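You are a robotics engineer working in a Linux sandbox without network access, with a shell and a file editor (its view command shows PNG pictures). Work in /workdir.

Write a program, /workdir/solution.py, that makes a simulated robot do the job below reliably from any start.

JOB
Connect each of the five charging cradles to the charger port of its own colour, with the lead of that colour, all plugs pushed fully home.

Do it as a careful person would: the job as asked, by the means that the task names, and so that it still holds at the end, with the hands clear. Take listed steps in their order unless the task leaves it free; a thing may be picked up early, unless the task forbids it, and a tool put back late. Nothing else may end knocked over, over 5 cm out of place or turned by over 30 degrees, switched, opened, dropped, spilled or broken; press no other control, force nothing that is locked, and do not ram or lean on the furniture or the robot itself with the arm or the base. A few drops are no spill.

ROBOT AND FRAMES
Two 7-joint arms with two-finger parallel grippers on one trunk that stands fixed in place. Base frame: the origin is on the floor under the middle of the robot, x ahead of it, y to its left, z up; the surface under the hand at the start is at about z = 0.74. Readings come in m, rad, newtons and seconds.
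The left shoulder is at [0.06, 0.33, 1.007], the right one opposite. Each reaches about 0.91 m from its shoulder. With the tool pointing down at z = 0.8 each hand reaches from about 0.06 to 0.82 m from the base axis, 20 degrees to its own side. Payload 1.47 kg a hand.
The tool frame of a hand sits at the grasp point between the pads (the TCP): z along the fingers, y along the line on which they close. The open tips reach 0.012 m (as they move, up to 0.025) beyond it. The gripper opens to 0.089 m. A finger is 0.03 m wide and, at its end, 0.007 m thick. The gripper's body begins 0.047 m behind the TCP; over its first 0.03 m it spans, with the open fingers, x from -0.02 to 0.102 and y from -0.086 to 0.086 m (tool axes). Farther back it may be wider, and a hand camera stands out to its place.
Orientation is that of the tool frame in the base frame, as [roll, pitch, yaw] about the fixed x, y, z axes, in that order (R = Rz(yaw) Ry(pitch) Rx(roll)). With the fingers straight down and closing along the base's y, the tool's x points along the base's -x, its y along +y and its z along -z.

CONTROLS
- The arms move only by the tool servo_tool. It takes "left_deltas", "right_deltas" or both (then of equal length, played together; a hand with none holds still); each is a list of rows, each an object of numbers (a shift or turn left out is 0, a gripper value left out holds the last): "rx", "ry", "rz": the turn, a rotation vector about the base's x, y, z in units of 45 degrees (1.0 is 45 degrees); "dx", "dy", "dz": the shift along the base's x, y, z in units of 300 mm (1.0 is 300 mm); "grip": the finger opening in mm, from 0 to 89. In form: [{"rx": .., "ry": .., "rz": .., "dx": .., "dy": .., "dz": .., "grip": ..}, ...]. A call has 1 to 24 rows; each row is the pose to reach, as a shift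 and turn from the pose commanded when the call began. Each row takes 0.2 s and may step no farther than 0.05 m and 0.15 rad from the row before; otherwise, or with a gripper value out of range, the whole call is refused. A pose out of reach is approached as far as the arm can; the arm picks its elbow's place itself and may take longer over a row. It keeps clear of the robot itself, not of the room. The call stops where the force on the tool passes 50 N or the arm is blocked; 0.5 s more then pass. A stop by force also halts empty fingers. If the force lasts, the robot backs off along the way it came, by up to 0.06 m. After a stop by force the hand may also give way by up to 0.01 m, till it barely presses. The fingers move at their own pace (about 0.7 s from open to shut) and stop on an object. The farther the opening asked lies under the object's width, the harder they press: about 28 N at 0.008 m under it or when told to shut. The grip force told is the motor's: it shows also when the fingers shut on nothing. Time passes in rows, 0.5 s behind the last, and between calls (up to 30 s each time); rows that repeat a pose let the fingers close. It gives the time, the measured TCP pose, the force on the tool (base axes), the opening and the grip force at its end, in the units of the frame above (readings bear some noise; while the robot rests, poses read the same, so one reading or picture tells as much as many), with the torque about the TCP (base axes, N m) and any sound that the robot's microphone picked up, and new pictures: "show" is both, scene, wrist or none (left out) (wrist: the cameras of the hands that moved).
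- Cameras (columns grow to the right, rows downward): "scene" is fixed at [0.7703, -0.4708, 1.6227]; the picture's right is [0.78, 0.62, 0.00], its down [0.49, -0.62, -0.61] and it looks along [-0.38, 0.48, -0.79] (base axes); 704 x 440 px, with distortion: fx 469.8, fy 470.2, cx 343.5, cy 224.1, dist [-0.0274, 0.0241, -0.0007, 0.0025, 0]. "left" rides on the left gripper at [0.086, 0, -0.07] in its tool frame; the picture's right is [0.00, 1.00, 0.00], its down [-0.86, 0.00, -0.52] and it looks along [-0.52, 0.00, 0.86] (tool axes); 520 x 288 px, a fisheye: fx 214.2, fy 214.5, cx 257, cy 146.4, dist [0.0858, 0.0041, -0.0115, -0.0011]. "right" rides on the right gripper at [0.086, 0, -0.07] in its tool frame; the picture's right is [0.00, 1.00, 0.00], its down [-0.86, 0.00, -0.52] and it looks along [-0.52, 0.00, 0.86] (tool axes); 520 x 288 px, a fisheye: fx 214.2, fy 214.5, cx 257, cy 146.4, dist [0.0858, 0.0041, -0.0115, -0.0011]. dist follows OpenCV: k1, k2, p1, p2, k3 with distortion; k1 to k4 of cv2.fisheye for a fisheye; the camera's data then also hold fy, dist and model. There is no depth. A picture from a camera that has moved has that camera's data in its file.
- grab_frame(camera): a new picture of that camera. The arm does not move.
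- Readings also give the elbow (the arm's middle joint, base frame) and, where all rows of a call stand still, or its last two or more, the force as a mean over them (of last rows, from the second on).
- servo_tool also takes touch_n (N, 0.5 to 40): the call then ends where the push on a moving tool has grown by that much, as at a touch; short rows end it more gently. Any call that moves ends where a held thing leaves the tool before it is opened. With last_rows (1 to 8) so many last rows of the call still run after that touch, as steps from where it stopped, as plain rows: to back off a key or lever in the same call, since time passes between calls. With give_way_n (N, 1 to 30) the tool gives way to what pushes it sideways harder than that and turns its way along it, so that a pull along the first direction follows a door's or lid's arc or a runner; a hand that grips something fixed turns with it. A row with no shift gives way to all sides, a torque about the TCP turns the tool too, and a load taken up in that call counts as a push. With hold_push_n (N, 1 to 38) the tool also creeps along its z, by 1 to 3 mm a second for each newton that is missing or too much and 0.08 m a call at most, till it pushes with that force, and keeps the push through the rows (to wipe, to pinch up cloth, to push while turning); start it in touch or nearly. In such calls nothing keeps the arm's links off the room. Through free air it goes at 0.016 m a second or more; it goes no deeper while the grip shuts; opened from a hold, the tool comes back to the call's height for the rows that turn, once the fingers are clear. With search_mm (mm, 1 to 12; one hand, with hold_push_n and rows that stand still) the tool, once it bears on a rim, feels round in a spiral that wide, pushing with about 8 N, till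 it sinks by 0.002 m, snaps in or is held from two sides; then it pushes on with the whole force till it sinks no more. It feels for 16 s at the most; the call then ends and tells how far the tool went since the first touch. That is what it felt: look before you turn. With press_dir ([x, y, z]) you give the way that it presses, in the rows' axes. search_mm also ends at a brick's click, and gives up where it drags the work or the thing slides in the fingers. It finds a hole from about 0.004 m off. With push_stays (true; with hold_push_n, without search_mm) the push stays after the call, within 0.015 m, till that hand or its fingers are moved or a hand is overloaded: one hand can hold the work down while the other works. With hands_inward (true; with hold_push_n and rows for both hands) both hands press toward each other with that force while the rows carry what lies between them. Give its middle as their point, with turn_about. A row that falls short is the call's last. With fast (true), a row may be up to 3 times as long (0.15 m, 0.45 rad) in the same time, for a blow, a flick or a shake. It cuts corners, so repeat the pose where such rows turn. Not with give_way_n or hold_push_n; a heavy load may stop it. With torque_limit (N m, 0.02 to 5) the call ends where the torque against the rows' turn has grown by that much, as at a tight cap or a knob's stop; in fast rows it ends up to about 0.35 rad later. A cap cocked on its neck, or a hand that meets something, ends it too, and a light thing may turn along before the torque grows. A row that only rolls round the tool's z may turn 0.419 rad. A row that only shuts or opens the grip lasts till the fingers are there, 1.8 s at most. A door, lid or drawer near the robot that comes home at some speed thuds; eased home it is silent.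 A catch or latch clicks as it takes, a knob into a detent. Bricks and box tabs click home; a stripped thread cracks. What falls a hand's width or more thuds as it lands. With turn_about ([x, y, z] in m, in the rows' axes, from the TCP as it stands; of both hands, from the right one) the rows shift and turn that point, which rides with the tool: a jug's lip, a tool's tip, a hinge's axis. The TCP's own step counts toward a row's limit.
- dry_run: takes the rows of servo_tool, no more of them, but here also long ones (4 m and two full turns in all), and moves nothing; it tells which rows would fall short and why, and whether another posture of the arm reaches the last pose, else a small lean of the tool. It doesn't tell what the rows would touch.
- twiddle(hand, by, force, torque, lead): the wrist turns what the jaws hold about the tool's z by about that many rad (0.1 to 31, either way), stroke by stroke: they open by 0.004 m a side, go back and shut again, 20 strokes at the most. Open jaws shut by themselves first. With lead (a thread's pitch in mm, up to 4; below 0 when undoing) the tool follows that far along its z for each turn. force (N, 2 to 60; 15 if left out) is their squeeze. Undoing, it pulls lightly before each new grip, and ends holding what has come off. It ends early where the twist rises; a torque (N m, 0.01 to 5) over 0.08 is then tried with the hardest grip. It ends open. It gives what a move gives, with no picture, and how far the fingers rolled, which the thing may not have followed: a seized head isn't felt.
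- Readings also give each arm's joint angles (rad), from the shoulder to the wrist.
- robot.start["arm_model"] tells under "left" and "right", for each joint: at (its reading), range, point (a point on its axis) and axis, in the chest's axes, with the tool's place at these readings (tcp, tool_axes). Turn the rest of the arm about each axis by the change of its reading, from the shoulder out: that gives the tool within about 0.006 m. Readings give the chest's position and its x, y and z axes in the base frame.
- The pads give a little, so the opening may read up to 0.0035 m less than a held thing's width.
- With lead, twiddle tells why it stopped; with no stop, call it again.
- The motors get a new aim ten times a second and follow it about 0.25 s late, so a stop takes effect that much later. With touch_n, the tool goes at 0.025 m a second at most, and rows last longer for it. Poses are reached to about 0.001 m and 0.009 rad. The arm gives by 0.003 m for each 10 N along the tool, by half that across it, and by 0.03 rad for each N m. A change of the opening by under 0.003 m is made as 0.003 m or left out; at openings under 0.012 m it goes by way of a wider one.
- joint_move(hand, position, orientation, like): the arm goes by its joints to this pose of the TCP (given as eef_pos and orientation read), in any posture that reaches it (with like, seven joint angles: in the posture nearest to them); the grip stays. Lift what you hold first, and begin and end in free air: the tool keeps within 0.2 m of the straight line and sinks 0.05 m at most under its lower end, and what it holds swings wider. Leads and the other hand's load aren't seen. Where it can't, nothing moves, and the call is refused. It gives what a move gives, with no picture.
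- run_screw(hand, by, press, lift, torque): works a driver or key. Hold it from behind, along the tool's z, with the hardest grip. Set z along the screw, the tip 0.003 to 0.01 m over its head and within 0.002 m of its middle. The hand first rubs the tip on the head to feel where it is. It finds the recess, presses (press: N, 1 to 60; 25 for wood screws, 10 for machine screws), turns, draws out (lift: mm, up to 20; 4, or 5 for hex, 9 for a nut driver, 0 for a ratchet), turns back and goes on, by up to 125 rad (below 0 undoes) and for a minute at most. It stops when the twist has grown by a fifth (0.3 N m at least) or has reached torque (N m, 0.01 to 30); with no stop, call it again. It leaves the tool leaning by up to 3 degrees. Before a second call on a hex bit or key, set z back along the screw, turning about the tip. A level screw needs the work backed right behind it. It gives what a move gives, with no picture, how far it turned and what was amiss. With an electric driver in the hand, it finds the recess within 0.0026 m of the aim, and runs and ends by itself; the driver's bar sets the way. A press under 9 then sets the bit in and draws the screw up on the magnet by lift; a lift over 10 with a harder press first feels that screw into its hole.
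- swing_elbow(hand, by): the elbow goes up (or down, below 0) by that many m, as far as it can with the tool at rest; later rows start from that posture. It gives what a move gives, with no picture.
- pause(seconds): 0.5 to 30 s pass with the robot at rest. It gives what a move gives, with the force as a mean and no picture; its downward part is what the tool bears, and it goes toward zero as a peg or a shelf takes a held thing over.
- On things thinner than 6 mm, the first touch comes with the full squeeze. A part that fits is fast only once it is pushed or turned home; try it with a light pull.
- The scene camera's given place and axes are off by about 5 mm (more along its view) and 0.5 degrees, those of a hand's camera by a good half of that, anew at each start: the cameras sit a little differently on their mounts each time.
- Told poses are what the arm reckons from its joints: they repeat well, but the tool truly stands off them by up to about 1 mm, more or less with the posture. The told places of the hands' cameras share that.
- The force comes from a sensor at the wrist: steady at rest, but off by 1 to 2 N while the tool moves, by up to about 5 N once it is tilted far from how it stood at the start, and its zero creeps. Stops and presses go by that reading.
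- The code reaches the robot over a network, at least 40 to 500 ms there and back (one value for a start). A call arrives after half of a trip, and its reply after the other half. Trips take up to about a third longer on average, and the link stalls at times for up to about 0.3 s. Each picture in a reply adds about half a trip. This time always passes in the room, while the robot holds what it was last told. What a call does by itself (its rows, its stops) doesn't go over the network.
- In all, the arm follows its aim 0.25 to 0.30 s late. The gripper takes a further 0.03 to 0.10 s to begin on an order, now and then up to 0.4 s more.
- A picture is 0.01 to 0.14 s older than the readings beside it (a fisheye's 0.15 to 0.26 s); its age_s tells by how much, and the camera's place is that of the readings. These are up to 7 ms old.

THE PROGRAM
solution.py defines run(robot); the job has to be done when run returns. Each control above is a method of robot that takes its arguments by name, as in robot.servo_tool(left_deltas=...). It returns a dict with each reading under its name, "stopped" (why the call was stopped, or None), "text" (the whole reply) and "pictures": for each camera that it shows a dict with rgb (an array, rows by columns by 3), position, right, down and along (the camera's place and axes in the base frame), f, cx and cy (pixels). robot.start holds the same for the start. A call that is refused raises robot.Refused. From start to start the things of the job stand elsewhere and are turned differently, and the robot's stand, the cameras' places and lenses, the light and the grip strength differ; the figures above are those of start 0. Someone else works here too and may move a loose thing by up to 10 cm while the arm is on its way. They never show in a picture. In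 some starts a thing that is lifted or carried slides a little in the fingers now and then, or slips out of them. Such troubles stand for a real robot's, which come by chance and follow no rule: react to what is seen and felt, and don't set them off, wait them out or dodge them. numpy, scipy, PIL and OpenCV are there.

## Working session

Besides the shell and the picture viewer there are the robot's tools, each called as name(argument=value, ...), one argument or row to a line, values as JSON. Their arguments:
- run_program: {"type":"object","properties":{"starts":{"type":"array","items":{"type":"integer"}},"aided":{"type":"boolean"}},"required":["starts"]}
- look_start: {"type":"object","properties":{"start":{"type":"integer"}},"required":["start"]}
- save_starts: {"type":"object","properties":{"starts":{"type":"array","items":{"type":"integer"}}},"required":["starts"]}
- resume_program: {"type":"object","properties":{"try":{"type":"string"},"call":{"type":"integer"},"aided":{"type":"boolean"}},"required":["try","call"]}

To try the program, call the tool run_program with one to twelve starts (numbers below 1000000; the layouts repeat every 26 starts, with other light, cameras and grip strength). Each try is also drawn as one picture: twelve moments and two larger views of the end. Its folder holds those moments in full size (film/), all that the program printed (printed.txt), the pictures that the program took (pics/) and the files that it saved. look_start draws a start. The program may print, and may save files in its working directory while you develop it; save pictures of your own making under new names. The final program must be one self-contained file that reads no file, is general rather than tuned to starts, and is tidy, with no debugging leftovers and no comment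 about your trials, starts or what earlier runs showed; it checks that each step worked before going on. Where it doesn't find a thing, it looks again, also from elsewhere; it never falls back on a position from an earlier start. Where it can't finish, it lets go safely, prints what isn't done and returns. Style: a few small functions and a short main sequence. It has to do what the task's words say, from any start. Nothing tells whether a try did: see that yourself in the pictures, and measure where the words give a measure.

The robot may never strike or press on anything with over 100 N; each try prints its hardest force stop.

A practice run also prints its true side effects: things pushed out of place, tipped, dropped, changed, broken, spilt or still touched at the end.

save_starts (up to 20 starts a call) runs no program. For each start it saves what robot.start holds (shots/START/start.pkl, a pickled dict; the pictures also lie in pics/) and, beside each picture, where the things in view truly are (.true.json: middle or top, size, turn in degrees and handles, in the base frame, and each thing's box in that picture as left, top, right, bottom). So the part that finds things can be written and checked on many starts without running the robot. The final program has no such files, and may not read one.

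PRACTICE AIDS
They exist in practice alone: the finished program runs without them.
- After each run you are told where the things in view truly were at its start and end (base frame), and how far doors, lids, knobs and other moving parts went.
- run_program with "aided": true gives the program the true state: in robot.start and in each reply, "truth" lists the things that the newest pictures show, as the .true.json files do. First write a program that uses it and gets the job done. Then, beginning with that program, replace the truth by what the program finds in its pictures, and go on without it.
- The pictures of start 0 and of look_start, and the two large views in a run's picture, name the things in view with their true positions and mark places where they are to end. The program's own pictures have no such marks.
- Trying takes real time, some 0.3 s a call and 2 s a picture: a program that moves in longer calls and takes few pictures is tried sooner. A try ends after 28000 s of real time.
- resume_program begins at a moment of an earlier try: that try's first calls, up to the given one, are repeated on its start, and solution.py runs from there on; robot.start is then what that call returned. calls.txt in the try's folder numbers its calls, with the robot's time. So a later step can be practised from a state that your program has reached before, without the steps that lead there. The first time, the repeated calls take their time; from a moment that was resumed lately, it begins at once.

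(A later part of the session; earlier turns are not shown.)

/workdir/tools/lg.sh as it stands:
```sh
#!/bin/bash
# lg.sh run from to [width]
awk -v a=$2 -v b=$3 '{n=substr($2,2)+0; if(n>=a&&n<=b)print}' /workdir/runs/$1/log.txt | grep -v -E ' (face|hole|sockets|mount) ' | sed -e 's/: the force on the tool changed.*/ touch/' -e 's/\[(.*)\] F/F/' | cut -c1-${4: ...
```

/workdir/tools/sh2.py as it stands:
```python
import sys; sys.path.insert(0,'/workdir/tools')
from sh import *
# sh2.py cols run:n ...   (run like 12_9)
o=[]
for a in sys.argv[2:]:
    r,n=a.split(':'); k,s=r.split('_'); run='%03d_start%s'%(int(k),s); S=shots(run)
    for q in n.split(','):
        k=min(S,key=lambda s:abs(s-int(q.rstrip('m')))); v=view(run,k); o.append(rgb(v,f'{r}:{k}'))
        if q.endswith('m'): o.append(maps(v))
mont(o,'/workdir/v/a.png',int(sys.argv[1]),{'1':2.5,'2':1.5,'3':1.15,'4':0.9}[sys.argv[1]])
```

run_program(
  starts=[42,38,29,32,33,35,26,28,34,30,39,16],
  aided=true,
)

```text
start 42: the program ran to its end; ended at 1714 s after 998 calls; force stops 0; side effects: none; picture: runs/018_start42/film.png
truly, at the start (base frame, m): red lead middle [0.452, 0.176, 0.742]; red plug middle [0.571, 0.135, 0.746], turned -120.0 degrees; red plug middle [0.547, 0.093, 0.746], turned -120.0 degrees; blue lead middle [0.385, -0.229, 0.742]; blue plug middle [0.501, -0.276, 0.746], turned -123.0 degrees; blue plug middle [0.475, -0.317, 0.746], turned -123.0 degrees; green lead middle [0.444, -0.068, 0.744]; green plug middle [0.54, 0.01, 0.746], turned -66.0 degrees; green plug middle [0.565, -0.032, 0.746], turned -62.0 degrees; yellow lead middle [0.443, 0.28, 0.742]; yellow plug middle [0.561, 0.322, 0.746], turned -82.0 degrees; yellow plug middle [0.568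, 0.274, 0.746], turned -82.0 degrees; black lead middle [0.427, -0.098, 0.743]; black plug middle [0.548, -0.127, 0.746], turned -114.0 degrees; black plug middle [0.529, -0.171, 0.746], turned -110.0 degrees
truly, at the end (base frame, m): red lead middle [0.563, 0.144, 0.755]; red plug middle [0.65, 0.3, 0.776], turned -90.0 degrees; red plug middle [0.65, -0.014, 0.776], turned -90.0 degrees; blue lead middle [0.554, 0.058, 0.758]; blue plug middle [0.65, 0.205, 0.776], turned -90.0 degrees; blue plug middle [0.65, -0.086, 0.776], turned -90.0 degrees; green lead middle [0.584, -0.042, 0.762]; green plug middle [0.65, -0.122, 0.776], turned -90.0 degrees; green plug middle [0.65, 0.11, 0.776], turned -90.0 degrees; yellow lead middle [0.542, -0.093, 0.756]; yellow plug middle [0.65, 0.022, 0.776], turned -90.0 degrees; yellow plug middle [0.65, -0.21, 0.776], turned -90.0 degrees; black lead middle [0.574, -0.145, 0.757]; black plug middle [0.65, -0.05, 0.777], turned -90.0 degrees; black plug middle [0.65, -0.305, 0.776], turned -90.0 degrees; milk whisk middle [0.756, 0.3, 0.828], turned -90.0 degrees
clock 1714 wall 1201 calls 998

start 38: the program ran to its end; ended at 1802 s after 1085 calls; force stops 0; side effects: none; picture: runs/018_start38/film.png
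truly, at the start (base frame, m): red lead middle [0.416, 0.158, 0.744]; red plug middle [0.527, 0.191, 0.746], turned -97.0 degrees; red plug middle [0.549, 0.144, 0.746], turned -87.0 degrees; blue lead middle [0.445, -0.223, 0.742]; blue plug middle [0.566, -0.256, 0.746], turned -117.0 degrees; blue plug middle [0.544, -0.299, 0.746], turned -118.0 degrees; green lead middle [0.402, 0.13, 0.743]; green plug middle [0.525, 0.103, 0.746], turned -116.0 degrees; green plug middle [0.504, 0.058, 0.746], turned -106.0 degrees; yellow lead middle [0.455, 0.289, 0.742]; yellow plug middle [0.541, 0.38, 0.746], turned -55.0 degrees; yellow plug middle [0.569, 0.341, 0.746], turned -55.0 degrees; black lead middle [0.341, -0.152, 0.743]; black plug middle [0.467, -0.101, 0.746], turned -74.0 degrees; black plug middle [0.448, -0.131, 0.746], turned -62.0 degrees; electric corkscrew middle [0.706, 0.16, 0.824], turned -90.0 degrees
truly, at the end (base frame, m): red lead middle [0.514, 0.182, 0.758]; red plug middle [0.6, 0.35, 0.776], turned -90.0 degrees; red plug middle [0.6, 0.036, 0.776], turned -90.0 degrees; blue lead middle [0.525, 0.11, 0.762]; blue plug middle [0.6, 0.255, 0.776], turned -130.0 degrees; blue plug middle [0.6, -0.036, 0.776], turned -90.0 degrees; green lead middle [0.541, 0.049, 0.761]; green plug middle [0.6, 0.16, 0.776], turned -37.0 degrees; green plug middle [0.6, -0.072, 0.776], turned -59.0 degrees; yellow lead middle [0.51, -0.041, 0.768]; yellow plug middle [0.6, -0.16, 0.776], turned 105.0 degrees; yellow plug middle [0.6, 0.072, 0.776], turned -90.0 degrees; black lead middle [0.499, -0.131, 0.754]; black plug middle [0.599, 0.0, 0.775], turned -90.0 degrees; black plug middle [0.6, -0.255, 0.776], turned -90.0 degrees; milk whisk middle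 [0.706, 0.35, 0.828], turned -90.0 degrees
clock 1802 wall 1182 calls 1085

start 29: the program ran to its end; ended at 1233 s after 809 calls; force stops 0; side effects: none; picture: runs/018_start29/film.png
truly, at the start (base frame, m): red lead middle [0.487, 0.16, 0.742]; red plug middle [0.606, 0.202, 0.746], turned -82.0 degrees; red plug middle [0.612, 0.154, 0.746], turned -82.0 degrees; blue lead middle [0.37, -0.234, 0.743]; blue plug middle [0.489, -0.221, 0.746], turned -103.0 degrees; blue plug middle [0.494, -0.264, 0.746], turned -89.0 degrees; green lead middle [0.427, 0.038, 0.742]; green plug middle [0.545, 0.081, 0.746], turned -81.0 degrees; green plug middle [0.552, 0.033, 0.746], turned -81.0 degrees; yellow lead middle [0.392, 0.341, 0.742]; yellow plug middle [0.513, 0.309, 0.746], turned -116.0 degrees; yellow plug middle [0.493, 0.266, 0.746], turned -116.0 degrees; black lead middle [0.49, -0.208, 0.742]; black plug middle [0.592, -0.141, 0.746], turned -75.0 degrees; black plug middle [0.616, -0.184, 0.746], turned -66.0 degrees; candle lighter middle [0.756, -0.11, 0.832], turned -90.0 degrees
truly, at the end (base frame, m): red lead middle [0.562, 0.242, 0.756]; red plug middle [0.65, 0.4, 0.776], turned -90.0 degrees; red plug middle [0.65, 0.086, 0.776], turned -90.0 degrees; blue lead middle [0.554, 0.158, 0.758]; blue plug middle [0.65, 0.305, 0.775], turned -90.0 degrees; blue plug middle [0.65, 0.014, 0.776], turned -90.0 degrees; green lead middle [0.543, 0.093, 0.756]; green plug middle [0.65, 0.21, 0.776], turned -90.0 degrees; green plug middle [0.65, -0.022, 0.776], turned -90.0 degrees; yellow lead middle [0.542, 0.007, 0.757]; yellow plug middle [0.65, 0.122, 0.776], turned -90.0 degrees; yellow plug middle [0.65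, -0.11, 0.776], turned -90.0 degrees; black lead middle [0.547, -0.078, 0.756]; black plug middle [0.65, 0.05, 0.776], turned -90.0 degrees; black plug middle [0.65, -0.205, 0.776], turned -90.0 degrees; milk whisk middle [0.756, 0.4, 0.828], turned -90.0 degrees
clock 1233 wall 775 calls 809

start 32: the program ran to its end; ended at 1122 s after 708 calls; force stops 0; side effects: none; picture: runs/018_start32/film.png
truly, at the start (base frame, m): red lead middle [0.422, 0.244, 0.742]; red plug middle [0.547, 0.26, 0.746], turned -94.0 degrees; red plug middle [0.544, 0.212, 0.746], turned -94.0 degrees; blue lead middle [0.539, -0.198, 0.742]; blue plug middle [0.655, -0.245, 0.746], turned -123.0 degrees; blue plug middle [0.629, -0.286, 0.746], turned -123.0 degrees; green lead middle [0.461, 0.083, 0.742]; green plug middle [0.586, 0.073, 0.746], turned -105.0 degrees; green plug middle [0.573, 0.027, 0.746], turned -105.0 degrees; yellow lead middle [0.35, 0.377, 0.741]; yellow plug middle [0.476, 0.378, 0.746], turned -101.0 degrees; yellow plug middle [0.467, 0.331, 0.746], turned -101.0 degrees; black lead middle [0.455, -0.011, 0.742]; black plug middle [0.573, -0.051, 0.746], turned -120.0 degrees; black plug middle [0.549, -0.093, 0.746], turned -120.0 degrees; nutmeg grinder middle [0.756, 0.355, 0.818], turned -90.0 degrees
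truly, at the end (base frame, m): red lead middle [0.562, 0.293, 0.756]; red plug middle [0.65, 0.45, 0.776], turned -90.0 degrees; red plug middle [0.65, 0.136, 0.776], turned -90.0 degrees; blue lead middle [0.554, 0.207, 0.759]; blue plug middle [0.65, 0.355, 0.776], turned -90.0 degrees; blue plug middle [0.65, 0.064, 0.776], turned -90.0 degrees; green lead middle [0.543, 0.144, 0.755]; green plug middle [0.65, 0.26, 0.776], turned -90.0 degrees; green plug middle [0.65, 0.028, 0.776], turned -90.0 degrees; yellow lead middle [0.542, 0.058, 0.757]; yellow plug middle [0.65, 0.172, 0.776], turned -90.0 degrees; yellow plug middle [0.65, -0.06, 0.776], turned -91.0 degrees; black lead middle [0.547, -0.027, 0.757]; black plug middle [0.65, 0.1, 0.776], turned -90.0 degrees; black plug middle [0.65, -0.155, 0.776], turned -90.0 degrees; milk whisk middle [0.756, 0.45, 0.828], turned -90.0 degrees
clock 1122 wall 672 calls 708

start 33: the program ran to its end; ended at 995 s after 650 calls; force stops 0; side effects: none; picture: runs/018_start33/film.png
truly, at the start (base frame, m): red lead middle [0.526, 0.052, 0.742]; red plug middle [0.651, 0.047, 0.746], turned -103.0 degrees; red plug middle [0.64, 0.0, 0.746], turned -103.0 degrees; blue lead middle [0.506, -0.311, 0.742]; blue plug middle [0.632, -0.32, 0.746], turned -105.0 degrees; blue plug middle [0.619, -0.366, 0.746], turned -105.0 degrees; green lead middle [0.519, -0.095, 0.742]; green plug middle [0.634, -0.144, 0.746], turned -124.0 degrees; green plug middle [0.607, -0.184, 0.746], turned -124.0 degrees; yellow lead middle [0.382, 0.167, 0.74]; yellow plug middle [0.503, 0.2, 0.746], turned -86.0 degrees; yellow plug middle [0.506, 0.152, 0.746], turned -86.0 degrees; black lead middle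 [0.511, -0.243, 0.742]; black plug middle [0.636, -0.234, 0.746], turned -97.0 degrees; black plug middle [0.631, -0.282, 0.746], turned -97.0 degrees; honey stirrer middle [0.806, -0.355, 0.831], turned -90.0 degrees
truly, at the end (base frame, m): red lead middle [0.611, 0.093, 0.757]; red plug middle [0.7, 0.25, 0.776], turned -90.0 degrees; red plug middle [0.7, -0.064, 0.776], turned -90.0 degrees; blue lead middle [0.604, 0.009, 0.758]; blue plug middle [0.7, 0.155, 0.776], turned -90.0 degrees; blue plug middle [0.7, -0.136, 0.776], turned -90.0 degrees; green lead middle [0.593, -0.055, 0.754]; green plug middle [0.7, 0.06, 0.776], turned -90.0 degrees; green plug middle [0.7, -0.172, 0.776], turned -90.0 degrees; yellow lead middle [0.591, -0.142, 0.757]; yellow plug middle [0.7, -0.028, 0.776], turned -90.0 degrees; yellow plug middle [0.699, -0.26, 0.775], turned -90.0 degrees; black lead middle [0.597, -0.227, 0.756]; black plug middle [0.7, -0.1, 0.776], turned -90.0 degrees; black plug middle [0.7, -0.355, 0.775], turned -90.0 degrees; milk whisk middle [0.806, 0.25, 0.828], turned -90.0 degrees
clock 995 wall 603 calls 650

start 35: the program ran to its end; ended at 985 s after 647 calls; force stops 0; side effects: none; picture: runs/018_start35/film.png
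truly, at the start (base frame, m): red lead middle [0.495, 0.179, 0.742]; red plug middle [0.601, 0.246, 0.746], turned -68.0 degrees; red plug middle [0.619, 0.202, 0.746], turned -72.0 degrees; blue lead middle [0.521, -0.267, 0.742]; blue plug middle [0.646, -0.255, 0.746], turned -95.0 degrees; blue plug middle [0.642, -0.303, 0.746], turned -95.0 degrees; green lead middle [0.534, 0.1, 0.743]; green plug middle [0.65, 0.053, 0.746], turned -121.0 degrees; green plug middle [0.625, 0.012, 0.746], turned -121.0 degrees; yellow lead middle [0.534, 0.437, 0.742]; yellow plug middle [0.654, 0.473, 0.746], turned -84.0 degrees; yellow plug middle [0.659, 0.425, 0.746], turned -84.0 degrees; black lead middle [0.502, -0.118, 0.742]; black plug middle [0.62, -0.077, 0.746], turned -82.0 degrees; black plug middle [0.627, -0.125, 0.746], turned -82.0 degrees; honey stirrer middle [0.806, -0.155, 0.831], turned -90.0 degrees
truly, at the end (base frame, m): red lead middle [0.611, 0.294, 0.756]; red plug middle [0.7, 0.45, 0.776], turned -90.0 degrees; red plug middle [0.7, 0.136, 0.776], turned -90.0 degrees; blue lead middle [0.604, 0.207, 0.758]; blue plug middle [0.7, 0.355, 0.776], turned -90.0 degrees; blue plug middle [0.7, 0.064, 0.776], turned -90.0 degrees; green lead middle [0.593, 0.144, 0.754]; green plug middle [0.7, 0.26, 0.776], turned -90.0 degrees; green plug middle [0.7, 0.028, 0.776], turned -90.0 degrees; yellow lead middle [0.592, 0.058, 0.758]; yellow plug middle [0.7, 0.172, 0.776], turned -90.0 degrees; yellow plug middle [0.7, -0.06, 0.776], turned -90.0 degrees; black lead middle [0.597, -0.028, 0.756]; black plug middle [0.7, 0.1, 0.776], turned -90.0 degrees; black plug middle [0.7, -0.155, 0.776], turned -90.0 degrees; milk whisk middle [0.806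, 0.45, 0.828], turned -90.0 degrees
clock 985 wall 602 calls 647

start 26: the program ran to its end; ended at 1341 s after 781 calls; force stops 0; side effects: none; picture: runs/018_start26/film.png
truly, at the start (base frame, m): red lead middle [0.391, 0.233, 0.744]; red plug middle [0.507, 0.182, 0.746], turned -125.0 degrees; red plug middle [0.478, 0.143, 0.746], turned -124.0 degrees; blue lead middle [0.447, -0.294, 0.742]; blue plug middle [0.549, -0.221, 0.746], turned -65.0 degrees; blue plug middle [0.569, -0.265, 0.746], turned -65.0 degrees; green lead middle [0.435, 0.146, 0.743]; green plug middle [0.56, 0.125, 0.746], turned -109.0 degrees; green plug middle [0.54, 0.083, 0.746], turned -112.0 degrees; yellow lead middle [0.372, 0.307, 0.743]; yellow plug middle [0.472, 0.385, 0.746], turned -62.0 degrees; yellow plug middle [0.492, 0.341, 0.746], turned -65.0 degrees; black lead middle [0.474, 0.069, 0.743]; black plug middle [0.589, 0.021, 0.746], turned -122.0 degrees; black plug middle [0.563, -0.02, 0.746], turned -123.0 degrees
truly, at the end (base frame, m): red lead middle [0.562, 0.244, 0.757]; red plug middle [0.65, 0.4, 0.776], turned -90.0 degrees; red plug middle [0.65, 0.086, 0.776], turned -90.0 degrees; blue lead middle [0.554, 0.158, 0.759]; blue plug middle [0.65, 0.305, 0.776], turned -90.0 degrees; blue plug middle [0.65, 0.014, 0.776], turned -90.0 degrees; green lead middle [0.544, 0.093, 0.754]; green plug middle [0.65, 0.21, 0.776], turned -90.0 degrees; green plug middle [0.65, -0.022, 0.776], turned -90.0 degrees; yellow lead middle [0.542, 0.008, 0.756]; yellow plug middle [0.65, 0.122, 0.776], turned -90.0 degrees; yellow plug middle [0.65, -0.11, 0.775], turned -90.0 degrees; black lead middle [0.547, -0.072,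 0.755]; black plug middle [0.65, 0.05, 0.776], turned -90.0 degrees; black plug middle [0.65, -0.205, 0.776], turned -90.0 degrees; milk whisk middle [0.756, 0.4, 0.828], turned -90.0 degrees
clock 1341 wall 793 calls 781

start 28: the program ran to its end; ended at 2108 s after 1323 calls; force stops 0; side effects: none; picture: runs/018_start28/film.png
truly, at the start (base frame, m): red lead middle [0.546, 0.199, 0.742]; red plug middle [0.669, 0.224, 0.746], turned -90.0 degrees; red plug middle [0.67, 0.176, 0.746], turned -90.0 degrees; blue lead middle [0.515, -0.33, 0.742]; blue plug middle [0.616, -0.256, 0.746], turned -65.0 degrees; blue plug middle [0.637, -0.299, 0.746], turned -65.0 degrees; green lead middle [0.485, 0.024, 0.743]; green plug middle [0.609, 0.067, 0.746], turned -79.0 degrees; green plug middle [0.601, 0.027, 0.746], turned -81.0 degrees; yellow lead middle [0.488, 0.392, 0.742]; yellow plug middle [0.612, 0.415, 0.746], turned -91.0 degrees; yellow plug middle [0.611, 0.367, 0.746], turned -91.0 degrees; black lead middle [0.504, -0.029, 0.743]; black plug middle [0.624, -0.085, 0.746], turned -122.0 degrees; black plug middle [0.583, -0.117, 0.746], turned -118.0 degrees; electric corkscrew middle [0.806, 0.21, 0.824], turned -90.0 degrees
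truly, at the end (base frame, m): red lead middle [0.612, 0.243, 0.756]; red plug middle [0.7, 0.4, 0.776], turned -90.0 degrees; red plug middle [0.7, 0.086, 0.776], turned -90.0 degrees; blue lead middle [0.604, 0.158, 0.758]; blue plug middle [0.7, 0.305, 0.776], turned -90.0 degrees; blue plug middle [0.7, 0.014, 0.776], turned -90.0 degrees; green lead middle [0.593, 0.093, 0.754]; green plug middle [0.7, 0.21, 0.776], turned -90.0 degrees; green plug middle [0.7, -0.022, 0.776], turned -90.0 degrees; yellow lead middle [0.592, 0.007, 0.757]; yellow plug middle [0.7, 0.122, 0.776], turned -90.0 degrees; yellow plug middle [0.7, -0.11, 0.776], turned -90.0 degrees; black lead middle [0.597, -0.077, 0.755]; black plug middle [0.7, 0.05, 0.776], turned -90.0 degrees; black plug middle [0.7, -0.205, 0.776], turned -90.0 degrees; milk whisk middle [0.806, 0.4, 0.828], turned -90.0 degrees
clock 2108 wall 1195 calls 1323

start 34: the program ran to its end; ended at 1653 s after 912 calls; force stops 0; side effects: none; picture: runs/018_start34/film.png
truly, at the start (base frame, m): red lead middle [0.474, 0.177, 0.744]; red plug middle [0.599, 0.166, 0.746], turned -107.0 degrees; red plug middle [0.586, 0.119, 0.746], turned -103.0 degrees; blue lead middle [0.524, -0.241, 0.743]; blue plug middle [0.641, -0.29, 0.746], turned -123.0 degrees; blue plug middle [0.612, -0.328, 0.746], turned -123.0 degrees; green lead middle [0.501, 0.073, 0.742]; green plug middle [0.625, 0.059, 0.746], turned -108.0 degrees; green plug middle [0.611, 0.013, 0.746], turned -108.0 degrees; yellow lead middle [0.44, 0.207, 0.744]; yellow plug middle [0.518, 0.304, 0.746], turned -51.0 degrees; yellow plug middle [0.549, 0.268, 0.746], turned -51.0 degrees; black lead middle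 [0.482, -0.143, 0.743]; black plug middle [0.567, -0.052, 0.746], turned -53.0 degrees; black plug middle [0.596, -0.091, 0.746], turned -53.0 degrees; electric corkscrew middle [0.806, 0.16, 0.824], turned -90.0 degrees
truly, at the end (base frame, m): red lead middle [0.648, 0.163, 0.773]; red plug middle [0.7, 0.35, 0.776], turned -90.0 degrees; red plug middle [0.7, 0.036, 0.776], turned -90.0 degrees; blue lead middle [0.637, 0.072, 0.775]; blue plug middle [0.7, 0.255, 0.776], turned 47.0 degrees; blue plug middle [0.7, -0.036, 0.776], turned 90.0 degrees; green lead middle [0.594, 0.045, 0.753]; green plug middle [0.7, 0.16, 0.776], turned -90.0 degrees; green plug middle [0.7, -0.072, 0.776], turned -90.0 degrees; yellow lead middle [0.637, -0.012, 0.77]; yellow plug middle [0.7, -0.16, 0.776], turned -77.0 degrees; yellow plug middle [0.7, 0.072, 0.776], turned -90.0 degrees; black lead middle [0.639, -0.109, 0.769]; black plug middle [0.7, 0.0, 0.776], turned -90.0 degrees; milk whisk middle [0.806, 0.35, 0.828], turned -90.0 degrees; nutmeg grinder middle [0.806, 0.255, 0.818], turned -90.0 degrees
clock 1652 wall 1075 calls 912

start 30: the program ran to its end; ended at 1162 s after 768 calls; force stops 0; side effects: none; picture: runs/018_start30/film.png
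truly, at the start (base frame, m): red lead middle [0.419, 0.093, 0.742]; red plug middle [0.541, 0.064, 0.746], turned -115.0 degrees; red plug middle [0.521, 0.02, 0.746], turned -115.0 degrees; blue lead middle [0.508, -0.378, 0.742]; blue plug middle [0.63, -0.41, 0.746], turned -116.0 degrees; blue plug middle [0.609, -0.454, 0.746], turned -116.0 degrees; green lead middle [0.424, -0.02, 0.742]; green plug middle [0.539, -0.069, 0.746], turned -124.0 degrees; green plug middle [0.513, -0.109, 0.746], turned -124.0 degrees; yellow lead middle [0.383, 0.221, 0.742]; yellow plug middle [0.497, 0.273, 0.746], turned -76.0 degrees; yellow plug middle [0.509, 0.227, 0.746], turned -76.0 degrees; black lead middle [0.318, -0.196, 0.742]; black plug middle [0.417, -0.119, 0.746], turned -63.0 degrees; black plug middle [0.438, -0.162, 0.746], turned -63.0 degrees; nutmeg grinder middle [0.706, 0.205, 0.818], turned -90.0 degrees
truly, at the end (base frame, m): red lead middle [0.512, 0.143, 0.757]; red plug middle [0.6, 0.3, 0.776], turned -90.0 degrees; red plug middle [0.6, -0.014, 0.776], turned -90.0 degrees; blue lead middle [0.504, 0.058, 0.759]; blue plug middle [0.6, 0.205, 0.776], turned -90.0 degrees; blue plug middle [0.6, -0.086, 0.776], turned -90.0 degrees; green lead middle [0.493, -0.005, 0.755]; green plug middle [0.6, 0.11, 0.776], turned -90.0 degrees; green plug middle [0.6, -0.122, 0.776], turned -90.0 degrees; yellow lead middle [0.492, -0.093, 0.757]; yellow plug middle [0.6, 0.022, 0.776], turned -90.0 degrees; yellow plug middle [0.6, -0.21, 0.776], turned -90.0 degrees; black lead middle [0.497, -0.177, 0.757]; black plug middle [0.6, -0.05, 0.776], turned -90.0 degrees; black plug middle [0.6, -0.305, 0.776], turned -90.0 degrees; milk whisk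 middle [0.706, 0.3, 0.828], turned -90.0 degrees
clock 1162 wall 721 calls 768

start 39: the program ran to its end; ended at 1182 s after 745 calls; force stops 0; side effects: none; picture: runs/018_start39/film.png
truly, at the start (base frame, m): red lead middle [0.482, 0.282, 0.742]; red plug middle [0.607, 0.292, 0.746], turned -94.0 degrees; red plug middle [0.602, 0.245, 0.746], turned -97.0 degrees; blue lead middle [0.343, -0.153, 0.741]; blue plug middle [0.463, -0.114, 0.746], turned -83.0 degrees; blue plug middle [0.469, -0.162, 0.746], turned -83.0 degrees; green lead middle [0.454, 0.152, 0.742]; green plug middle [0.579, 0.154, 0.746], turned -100.0 degrees; green plug middle [0.571, 0.107, 0.746], turned -100.0 degrees; yellow lead middle [0.415, 0.343, 0.742]; yellow plug middle [0.535, 0.39, 0.746], turned -72.0 degrees; yellow plug middle [0.532, 0.361, 0.746], turned -73.0 degrees; black lead middle [0.445, -0.103, 0.743]; black plug middle [0.556, -0.043, 0.746], turned -75.0 degrees; black plug middle [0.568, -0.089, 0.746], turned -75.0 degrees; candle lighter middle [0.756, -0.11, 0.832], turned -90.0 degrees
truly, at the end (base frame, m): red lead middle [0.561, 0.242, 0.757]; red plug middle [0.65, 0.4, 0.776], turned -90.0 degrees; red plug middle [0.65, 0.086, 0.776], turned -90.0 degrees; blue lead middle [0.554, 0.158, 0.759]; blue plug middle [0.65, 0.305, 0.776], turned -90.0 degrees; blue plug middle [0.65, 0.014, 0.776], turned -90.0 degrees; green lead middle [0.543, 0.093, 0.755]; green plug middle [0.65, 0.21, 0.776], turned -90.0 degrees; green plug middle [0.65, -0.022, 0.776], turned -90.0 degrees; yellow lead middle [0.542, 0.007, 0.757]; yellow plug middle [0.65, 0.122, 0.776], turned -90.0 degrees; yellow plug middle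 [0.65, -0.11, 0.776], turned -90.0 degrees; black lead middle [0.547, -0.08, 0.756]; black plug middle [0.65, 0.05, 0.776], turned -90.0 degrees; black plug middle [0.65, -0.205, 0.776], turned -90.0 degrees; milk whisk middle [0.756, 0.4, 0.828], turned -90.0 degrees
clock 1182 wall 714 calls 745

start 16: the program ran to its end; ended at 4206 s after 2930 calls; force stops 0; side effects: none; picture: runs/018_start16/film.png
truly, at the start (base frame, m): red lead middle [0.452, 0.176, 0.742]; red plug middle [0.571, 0.135, 0.746], turned -120.0 degrees; red plug middle [0.547, 0.093, 0.746], turned -120.0 degrees; blue lead middle [0.385, -0.229, 0.742]; blue plug middle [0.501, -0.276, 0.746], turned -123.0 degrees; blue plug middle [0.475, -0.317, 0.746], turned -123.0 degrees; green lead middle [0.444, -0.068, 0.744]; green plug middle [0.54, 0.01, 0.746], turned -66.0 degrees; green plug middle [0.565, -0.032, 0.746], turned -62.0 degrees; yellow lead middle [0.443, 0.28, 0.742]; yellow plug middle [0.561, 0.322, 0.746], turned -82.0 degrees; yellow plug middle [0.568, 0.274, 0.746], turned -82.0 degrees; black lead middle [0.427, -0.098, 0.743]; black plug middle [0.548, -0.127, 0.746], turned -114.0 degrees; black plug middle [0.529, -0.171, 0.746], turned -110.0 degrees; honey stirrer middle [0.756, -0.305, 0.831], turned -90.0 degrees
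truly, at the end (base frame, m): red lead middle [0.562, 0.143, 0.756]; red plug middle [0.65, 0.3, 0.776], turned -90.0 degrees; red plug middle [0.65, -0.014, 0.776], turned -90.0 degrees; blue lead middle [0.561, 0.04, 0.76]; blue plug middle [0.65, 0.205, 0.776], turned -90.0 degrees; blue plug middle [0.65, -0.086, 0.776], turned -90.0 degrees; green lead middle [0.452, -0.098, 0.761]; green plug middle [0.296, -0.119, 0.667], turned 22.0 degrees; green plug middle [0.65, -0.122, 0.776], turned -154.0 degrees; yellow lead middle [0.543, -0.094, 0.754]; yellow plug middle [0.65, 0.022, 0.776], turned -90.0 degrees; yellow plug middle [0.65, -0.21, 0.776], turned -90.0 degrees; black lead middle [0.568, -0.168, 0.757]; black plug middle [0.65, -0.05, 0.776], turned -90.0 degrees; black plug middle [0.65, -0.305, 0.776], turned -90.0 degrees; milk whisk middle [0.756, 0.3, 0.828], turned -90.0 degrees
not done: the green cradle is not plugged in
clock 4206 wall 2754 calls 2930
```

```bash
cd /workdir && python tools/res.py 018 | cut -c1-1300
```

```text
018_16 FAIL | u kC93:S kP125:h120(w2)DL kP154:h60(w2)DL kP177:(w20) kP197:(w20) kP217:h74(w3)DLu kP248:h74(w3)DL yX291:L rC335:S rP387:S kP440:(w20) kP488:h76(w3)!dL yC520:L yP544:S yC578:S bC611:(w20) gC630:(w20) bC654:h-18(w6)L gC678:h-18(w6)L gP721:S kP775:(w20) kP826:uh54(w2)DL kP879:xxxxxxxL kP1012:xxxxxxxL kP1141:(w20) kP1181:h42(w7)DL kP1226:(w20) kP1265:h-18(w6)L kP1313:S bP1369:S bC1419:S.......(w0)..=9 gC1648:i0h78(w2)DL gC1689:i0h168(w14)L gC1732:i0 gC1761:i0 gC1791:i0 gC1820:i0 gC1849:i0 gC1879:i0 gC1908:i0 gC1938:i0 gC1967:i0 gC1996:i0 gC2025:i0 gC2055:i0[5]......(w0)..=9.......(w0)..=9.......(w0)..=9.......(w0)..=9.......(w0)..=9
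018_26 ok | uu kC92:S kP133:S rX169:L gC196:S rX232:(w19) rX256:h-18(w5)L gP281:(w19) gP301:h92(w2)DLu gP330:S rC368:S rP409:S yC442:L yP466:S yC500:S bC535:L bP559:S bC598:S..........=10
018_28 ok | uu gX80:L kP107:S kC140:S yX177:L rC200:S rP232:h42(w8)DL rP263:L rP289:L rP313:L rP337:L rP361:L rP385:L rP409:L rP433:L rP459:L rP483:L rP507:L rP531:L rP555:L rP579:L rP607:L rP631:L rP655:L rP679:L rP703:L rP732:L rP758:L rP782:L rP806:L rP830:L rP854:L rP878:S gP915:S gC949:S yC986:L yP1010:S yC1044:S bC1077:L bP1105:S bC1144:S..........=10
018_29 ok | uu gX92:L kP117:S bX154:h54(w3)DL kC184:S yX221:L yX244:L rC267:S rP305:h42(w8)DL rP333:S gC368:S gP400:S yC441:L yP465:S yC500:S bC534:L bP558:S bC594:uuRL bC630:uS........[4].=10
018_30 ok | uu yX101:L rC134:S rP173:S gC221:S gP261:S kC304:S kP343:S yC386:L yP415:S yC454:S bC492:h96(w3)DL bC519:L bP542:S bC575:S..........=10
018_32 ok | uu rC90:S rP128:S gC165:S gP207:Su kP252:S kC292:S yC331:L yP360:S yC398:S bC440:h78(w2)DLu bC468:L bP496:S bC532:S..........=10
018_33 ok | uu rC84:S rP115:S gC147:S gP181:S bX216:L kP240:S kC275:S bP306:S bC338:S yC376:h44(w7)!dL yC398:h42(w7)DL yP424:Su yC459:S.......Ru...=10
018_34 ok | uu kC89:(w20) kC117:h58(w3)DL rX152:L gC179:S gP217:S rP255:S rC287:S kC319:S kP354:L kP390:(w20) kP414:h42(w3)DL kP446:S yC486:L yP511:S yC546:(w17) yC570:h64(w3)DL yC596:h66(w0)L yC618:S bC658:L bP686:S bC723:S..........=10
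018_35 ok | uu yX79:L rC102:S rP138:S gC174:S gP209:S kP244:S kC281:S yC314:h56(w3)DLu bC343:L bP367:S bC400:S yP433:S yC466:S..........=10
018_38 ok | uu bX97:h42(w8)DL kC122:S kP159:S rX193:L gP219:(w20) gP243:h-18(w6)L yX270:h42(w7)DL rC295:S rP327:xxS gC387:uu(w20) gC415:uuh-18(w14)L gC445:uuh56(w3)DL gC483:(w16) gC508:h42(w6)DL<thud>u gC537:h64(w14)Lu gC565:(w20)u gC590:h56(w2)DL gC623:S gP658:uuS bC701:L bP725:uS bC763:uS yC802:L yP826:S yC862:uuL yC894:uSu..........=10
018_39 ok | uu kC92:S kP127:S gP169:S gC201:S rP233:S rC267:S bC299:(w20) yC318:L yP344:S yC379:S bC416:h44(w7)DLu bP445:Su bC485:uuR!cL bC522:uuh42(w7)DL bC561:uS..........=10
018_42 ok | uu kC95:S kP128:h112(w2)DL kP152:h72(w3)DL kP174:h106(w3)DL kP221:Lu kP267:h42(w7)DL kP321:(w20) kP368:h-18(w6)L kP416:S yX459:L rC484:S rP516:S gP549:S gC584:S yC623:L yP647:S yC685:uuS bC728:u(w20) bC751:h-18(w6)L bP777:S bC812:S..........=10
```

```bash
cd /workdir && tools/lg.sh 018_start16 1640 1800 230 | grep -E 'MOVE|inspect|pull|pick|plugs|crossed|heard|STOP' | head -24; echo; tools/lg.sh 018_start28 255 345 200 | grep -E 'MOVE|inspect|pick|spot|lay' | head -14;  python tools/sh2.py 2 18_16:1645,1652,1693,1736 18_28:292,316
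```

```text
2633.6 #1648 plugs green ['(0.3517 -0.1448 -163d q0.43)'] | TRUE (0.2875 -0.1617 0.648 120d t6) (0.6372 -0.1245 0.776 -169d t90)
2633.6 #1648 MOVE green cradle (0.3517 -0.1448 -163d q0.43) [0.466 0.11  0.776] True None
2636.8 #1651 inspect right [] | TRUE (0.2875 -0.1617 0.648 120d t6) (0.6372 -0.1245 0.776 -169d t90)
2636.8 #1651 crossed 0.06 [0. 0.] [(0.078, 0.06), (0.08, 0.06), (0.082, 0.06)] 46
2645.2 #1658 pick 78 right tilt 0.0 yaw 19.0 flip True off [-0.6 -0.2 -0.2] w 0.002 F [-0.8 -0.6  0.5] | INHAND [-162.9   10.5  -94.1] dyaw 100 tilt 6 [ 0.2877 -0.1606  0.648 ]
2650.8 #1660 pull True [0.09286977 0.03129226 0.015     ] [ 0.5188 -0.0926  0.7802] w 0.002 F [-3.2 -0.7 -0.2]
2688.6 #1689 plugs green ['(0.3517 -0.0955 -171d q0.40)', '(0.3517 -0.1202 -180d q0.23)'] | TRUE (0.2877 -0.1071 0.668 114d t9) (0.6371 -0.1236 0.776 -173d t90)
2688.6 #1689 MOVE green cradle (0.3517 -0.0955 -171d q0.40) [0.466 0.11  0.776] True None
2694.3 #1693 inspect left [] | TRUE (0.2877 -0.1071 0.668 114d t9) (0.6371 -0.1236 0.776 -173d t90)
2694.3 #1693 crossed 0.06 [0.    0.125] [(0.168, 0.31), (0.166, 0.31), (0.164, 0.31)] 46
2706.8 #1702   STOP stopped in row 5 (left hand) touch
2707.6 #1704 pick 168 left tilt 0.0 yaw 21.0 flip True off [-0.4 -0.2  4.5] w 0.0136 F [ 2.1 -0.2  2.3] | INHAND [ 74.9 -89.3  29.2] dyaw 170 tilt 90 [ 0.6372 -0.1245  0.776 ]
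2742.1 #1732 plugs green ['(0.5621 -0.0941 131d q0.35)', '(0.3517 -0.0874 -163d q0.20)', '(0.3517 -0.1244 -180d q0.01)'] | TRUE (0.2911 -0.1069 0.667 112d t8) (0.6374 -0.1254 0.776 -165d t90)
2742.1 #1732 MOVE green cradle (0.5621 -0.0941 131d q0.35) [0.466 0.11  0.776] True None
2746.3 #1735 inspect right [] | TRUE (0.2911 -0.1069 0.667 112d t8) (0.6374 -0.1254 0.776 -165d t90)
2746.3 #1735 crossed 0.06 [0.181 0.058] [(0.078, 0.64)] 1
2778.3 #1761 plugs green ['(0.3517 -0.0885 -163d q0.22)', '(0.5631 -0.0945 130d q0.16)', '(0.3517 -0.1243 -180d q0.01)'] | TRUE (0.2911 -0.1069 0.667 112d t8) (0.6374 -0.1254 0.776 -165d t90)
2778.3 #1761 MOVE green cradle (0.3517 -0.0885 -163d q0.22) [0.466 0.11  0.776] True None
2783.4 #1765 inspect left [] | TRUE (0.2911 -0.1069 0.667 112d t8) (0.6374 -0.1254 0.776 -165d t90)
2783.4 #1765 crossed 0.06 [0.    0.067] [] 0
2816.3 #1791 plugs green ['(0.5631 -0.0946 130d q0.15)', '(0.3517 -0.1245 -180d q0.01)', '(0.3517 -0.0891 -163d q0.01)'] | TRUE (0.2911 -0.1069 0.667 112d t8) (0.6374 -0.1254 0.776 -165d t90)
2816.3 #1791 MOVE green cradle (0.5631 -0.0946 130d q0.15) [0.466 0.11  0.776] True None
2820.7 #1794 inspect right [] | TRUE (0.2911 -0.1069 0.667 112d t8) (0.6374 -0.1254 0.776 -165d t90)
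2820.7 #1794 crossed 0.06 [0.168 0.054] [] 0

 392.8 #263 MOVE red port (0.5223 0.0880 -81d q0.94) [0.515 0.084 0.776] True None
 399.8 #267 inspect right ['(0.5214 0.0872 -81d q0.96)'] | TRUE (0.7130 0.4000 0.776 0d t90) (0.5220 0.0862 0.746 -81d t90)
 410.8 #276 pick 20 right tilt 0.0 yaw -81.0 flip False off [-0.1 -0.1  0.2] w 0.012 F [-0.1 -0.1 -0.5] | INHAND [ 1.1  0.3 -0.2] dyaw -1 tilt 91 [0.5218 0.0861 0.746 ]
 410.8 #276 spot (array([0.58068731, 0.10736385, 0.746     ]), -0.6897514969509956)
 421.6 #280 lay [0.5652 0.1202 0.7698] w 0.012 F [0.3 0.6 0.6]
 434.1 #289 MOVE red port (0.5774 0.1059 -63d q0.94) [0.515 0.084 0.776] True None
 440.4 #293 inspect left ['(0.5775 0.1055 -63d q0.93)'] | TRUE (0.7130 0.4000 0.776 0d t90) (0.5789 0.1044 0.746 -63d t90)
 450.3 #300 pick 20 left tilt 0.0 yaw -57.0 flip False off [ 0.2 -0.2 -0.1] w 0.012 F [-0.1  0.6  0.1] | INHAND [0.5 0.3 0.1] dyaw 0 tilt 90 [0.5801 0.1061 0.746 ]
 450.3 #300 spot (array([0.52660857, 0.10126939, 0.746     ]), -0.7)
 461.0 #304 lay [0.5113 0.1137 0.7699] w 0.012 F [ 0.1  0.3 -0.1]
 473.4 #313 MOVE red port (0.5201 0.0982 -78d q0.95) [0.515 0.084 0.776] True None
 480.9 #317 inspect right ['(0.5202 0.0980 -78d q0.95)'] | TRUE (0.7130 0.4000 0.776 0d t90) (0.5207 0.0963 0.746 -78d t90)
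 489.7 #324 pick 20 right tilt 0.0 yaw -78.0 flip False off [-0.6  0.1 -0.5] w 0.012 F [0.1 0.2 0.2] | INHAND [1.8 0.7 0.6] dyaw 0 tilt 90 [0.5207 0.0963 0.746 ]
 489.7 #324 spot (array([0.58060857, 0.10726939, 0.746     ]), -0.7000000000000001)
```

View /workdir/v/a.png

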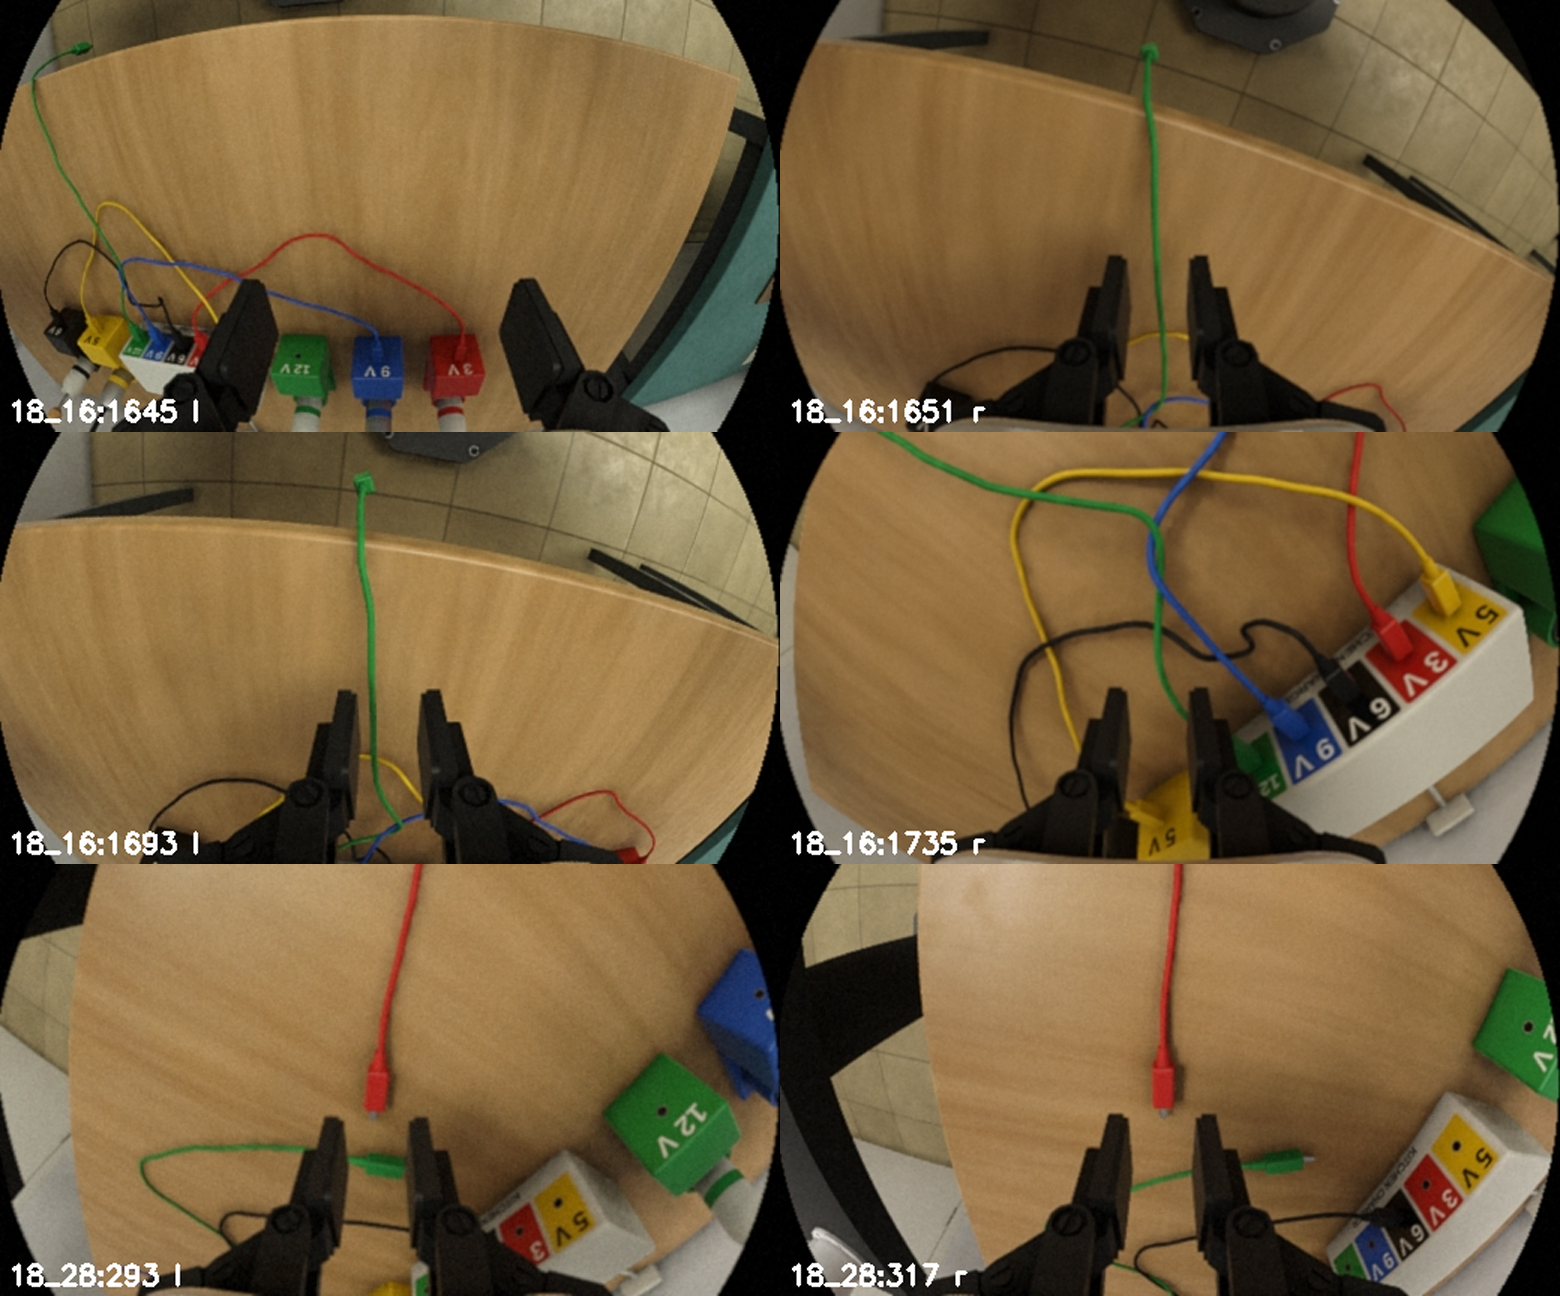

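```bash
cd /workdir && tools/lg.sh 018_start16 879 925 230 | grep -E 'MOVE|inspect|pull|pick|carry|aim|push|heard|STOP' | head -12; tools/lg.sh 018_start16 1012 1050 230 | grep -E 'inspect|pick|carry|aim|push' | head -6; echo; tools/lg.sh 018_start38 505 537 230 | grep -v -E 'joints|effort' | cut -c1-200| head -14; echo;  tools/lg.sh 018_start38 327 375 230 | grep -E 'inspect|pick|carry|aim|push' | head; python tools/top.py 3 18_16:93,125,154,217,291,520,678,879,1369
```

```text
1506.0 #879 MOVE black port (0.4090 -0.1052 62d q0.93) [ 0.467 -0.05   0.776] True None
1512.9 #882 inspect right ['(0.4010 -0.1036 85d q0.68)'] | TRUE (0.3951 -0.1247 0.749 -103d t88) (0.6610 -0.3050 0.776 0d t91)
1526.7 #887 inspect left ['(0.4030 -0.0989 82d q0.89)'] | TRUE (0.3951 -0.1247 0.749 -103d t88) (0.6610 -0.3050 0.776 0d t91)
1540.2 #896 pick 20 left tilt 6.0 yaw 82.0 flip False off [ 0.4 -0.4  0. ] w 0.0124 F [1.  0.1 0.5] | INHAND [-17.3 -13.    2. ] dyaw -106 tilt 82 [ 0.414  -0.1181  0.748 ]
1552.3 #899 carry True [ 0.5852 -0.0506  0.8455] w 0.0124 F [ 1.9  0.1 -0.2] | INHAND [-17.  -11.7   2.2] dyaw -109 tilt 82 [ 0.5908 -0.0623  0.823 ]
1558.4 #904 aim ('black', 'port') 0 0 | INHAND [-17.  -12.6   1.5] dyaw -107 tilt 82 [ 0.6284 -0.0625  0.778 ]
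1565.5 #910 push False 4.4 F [-24.5   8.9   9. ] end [ 0.6357 -0.0513  0.8024]
1575.0 #920 aim ('black', 'port') 0 0.0022 | INHAND [-16.8 -12.6   2.1] dyaw -105 tilt 82 [ 0.6286 -0.0626  0.78  ]
1580.4 #924 push False 1.9 F [-15.2   4.8   2.9] end [ 0.6345 -0.0507  0.8022]
1713.2 #1016 inspect right ['(0.5240 0.0214 48d q0.74)'] | TRUE (0.5253 0.0095 0.749 -30d t77) (0.6610 -0.3052 0.776 -1d t91)
1721.0 #1020 inspect right ['(0.5227 0.0245 57d q0.82)'] | TRUE (0.5253 0.0095 0.749 -30d t77) (0.6610 -0.3052 0.776 -1d t91)
1735.5 #1031 pick 20 right tilt 0.0 yaw 57.0 flip False off [-0.3 -0.3  0.4] w 0.012 F [-0.4 -0.6  0.4] | INHAND [-12.2 -13.3   2.6] dyaw -90 tilt 77 [0.5268 0.0067 0.749 ]
1743.6 #1034 carry True [ 0.5874 -0.051   0.8441] w 0.012 F [-0.2 -0.5  0.1] | INHAND [-12.5 -13.    2.2] dyaw -90 tilt 77 [ 0.595 -0.064  0.823]
1749.5 #1039 aim ('black', 'port') 0 0 | INHAND [-12.5 -12.8   3. ] dyaw -90 tilt 77 [ 0.633 -0.063  0.779]
1754.8 #1043 push False 1.9 F [-18.3  -7.1   8.5] end [ 0.6361 -0.0501  0.8014]

 851.7 #508 plugs green ['(0.4385 0.0020 -130d q0.97)', '(0.2982 0.0390 154d q0.95)'] | TRUE (0.4378 0.0019 0.746 -129d t88) (0.3184 0.0277 0.748 -29d t90)
 851.7 #508 plugs blue ['(0.3097 -0.2830 -116d q0.94)', '(0.5567 -0.3051 -27d q0.92)'] | TRUE (0.3063 -0.2837 0.746 -116d t88) (0.5546 -0.3039 0.746 -27d t90)
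 851.7 #508 plugs yellow ['(0.5471 0.3825 31d q0.92)', '(0.4235 0.3899 79d q0.86)'] | TRUE (0.5501 0.3857 0.746 31d t90) (0.4239 0.3927 0.746 77d t89)
 851.7 #508 MOVE green cradle (0.2982 0.0390 154d q0.95) [ 0.396 -0.032  0.776] True None
 857.8 #512 inspect right ['(0.2988 0.0377 152d q0.90)'] | TRUE (0.4378 0.0019 0.746 -129d t88) (0.3184 0.0277 0.748 -29d t90)
 857.8 #512 crossed 0 [0. 0.] [(0.042, 0.02), (0.044, 0.02), (0.046, 0.03)] 40
 869.2 #519 pick 42 right tilt 0.0 yaw -28.0 flip True off [ 0.7  0.4 -0.2] w 0.0065 F [-0.3  0.1  0. ] | INHAND [-40.3  -0.3   6.7] dyaw -1 tilt 90 [0.3184 0.0277 0.749 ]
 873.8 #521 pull True [ 0.05477681 -0.02904309  0.015     ] [ 0.3909 -0.0116  0.7804] w 0.0065 F [-0.4  0.3 -0.4]
 873.8 #521 spot (array([ 0.36451407, -0.08408355,  0.746     ]), -2.363852644409646)
 880.6 #524 carry True [ 0.3794 -0.0705  0.8455] w 0.0061 F [ 0.3  1.1 -0.5] | INHAND [-41.7  -0.5   5.8] dyaw -2 tilt 89 [ 0.3945 -0.0549  0.828 ]
 884.6 #525 lay [ 0.379  -0.0706  0.7698] w 0.0061 F [-0.1  0.6 -0.1]
 894.2 #529    heard: thud
 900.7 #534 unwind right [-0.086, -0.271, 0.456, 2.286, 0.133, 1.096, -2.843] [-1.588, 0.698, 2.098, 2.129, -0.592, 1.438, -2.421]
 906.6 #537 plugs green ['(0.4381 -0.0324 95d q0.93)', '(0.5386 -0.0279 -89d q0.86)'] | TRUE (0.5510 -0.0163 0.748 3d t81) (0.4395 -0.0520 0.748 -88d t90)

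 534.9 #331 inspect left ['(0.4268 0.0488 -68d q0.94)'] | TRUE (0.6130 0.3500 0.776 0d t90) (0.4277 0.0479 0.747 -69d t84)
 543.8 #338 pick 20 left tilt 0.0 yaw -68.0 flip False off [ 0.2  0.2 -0.5] w 0.012 F [-0.5  0.2  0.2] | INHAND [0.3 0.9 1.5] dyaw 1 tilt 85 [0.4281 0.049  0.747 ]
 553.1 #341 carry True [0.5378 0.0362 0.8443] w 0.012 F [-0.6  0.4 -0.1] | INHAND [ 0.2 -0.1  2. ] dyaw 0 tilt 85 [0.558 0.036 0.823]
 561.1 #348 aim ('red', 'port') 0 0 | INHAND [1.4 0.3 2.1] dyaw -0 tilt 85 [0.596 0.036 0.778]
 569.6 #355 push False 6.1 F [-26.5   9.1  11.2] end [0.5886 0.0353 0.7999]
 577.3 #362 push False 0.3 F [-11.9   3.7   4.7] end [0.5864 0.035  0.7986]
 585.4 #371 aim ('red', 'port') 0 0.0022 | INHAND [ 2.   0.3 -0.2] dyaw -0 tilt 94 [0.597 0.036 0.777]
```

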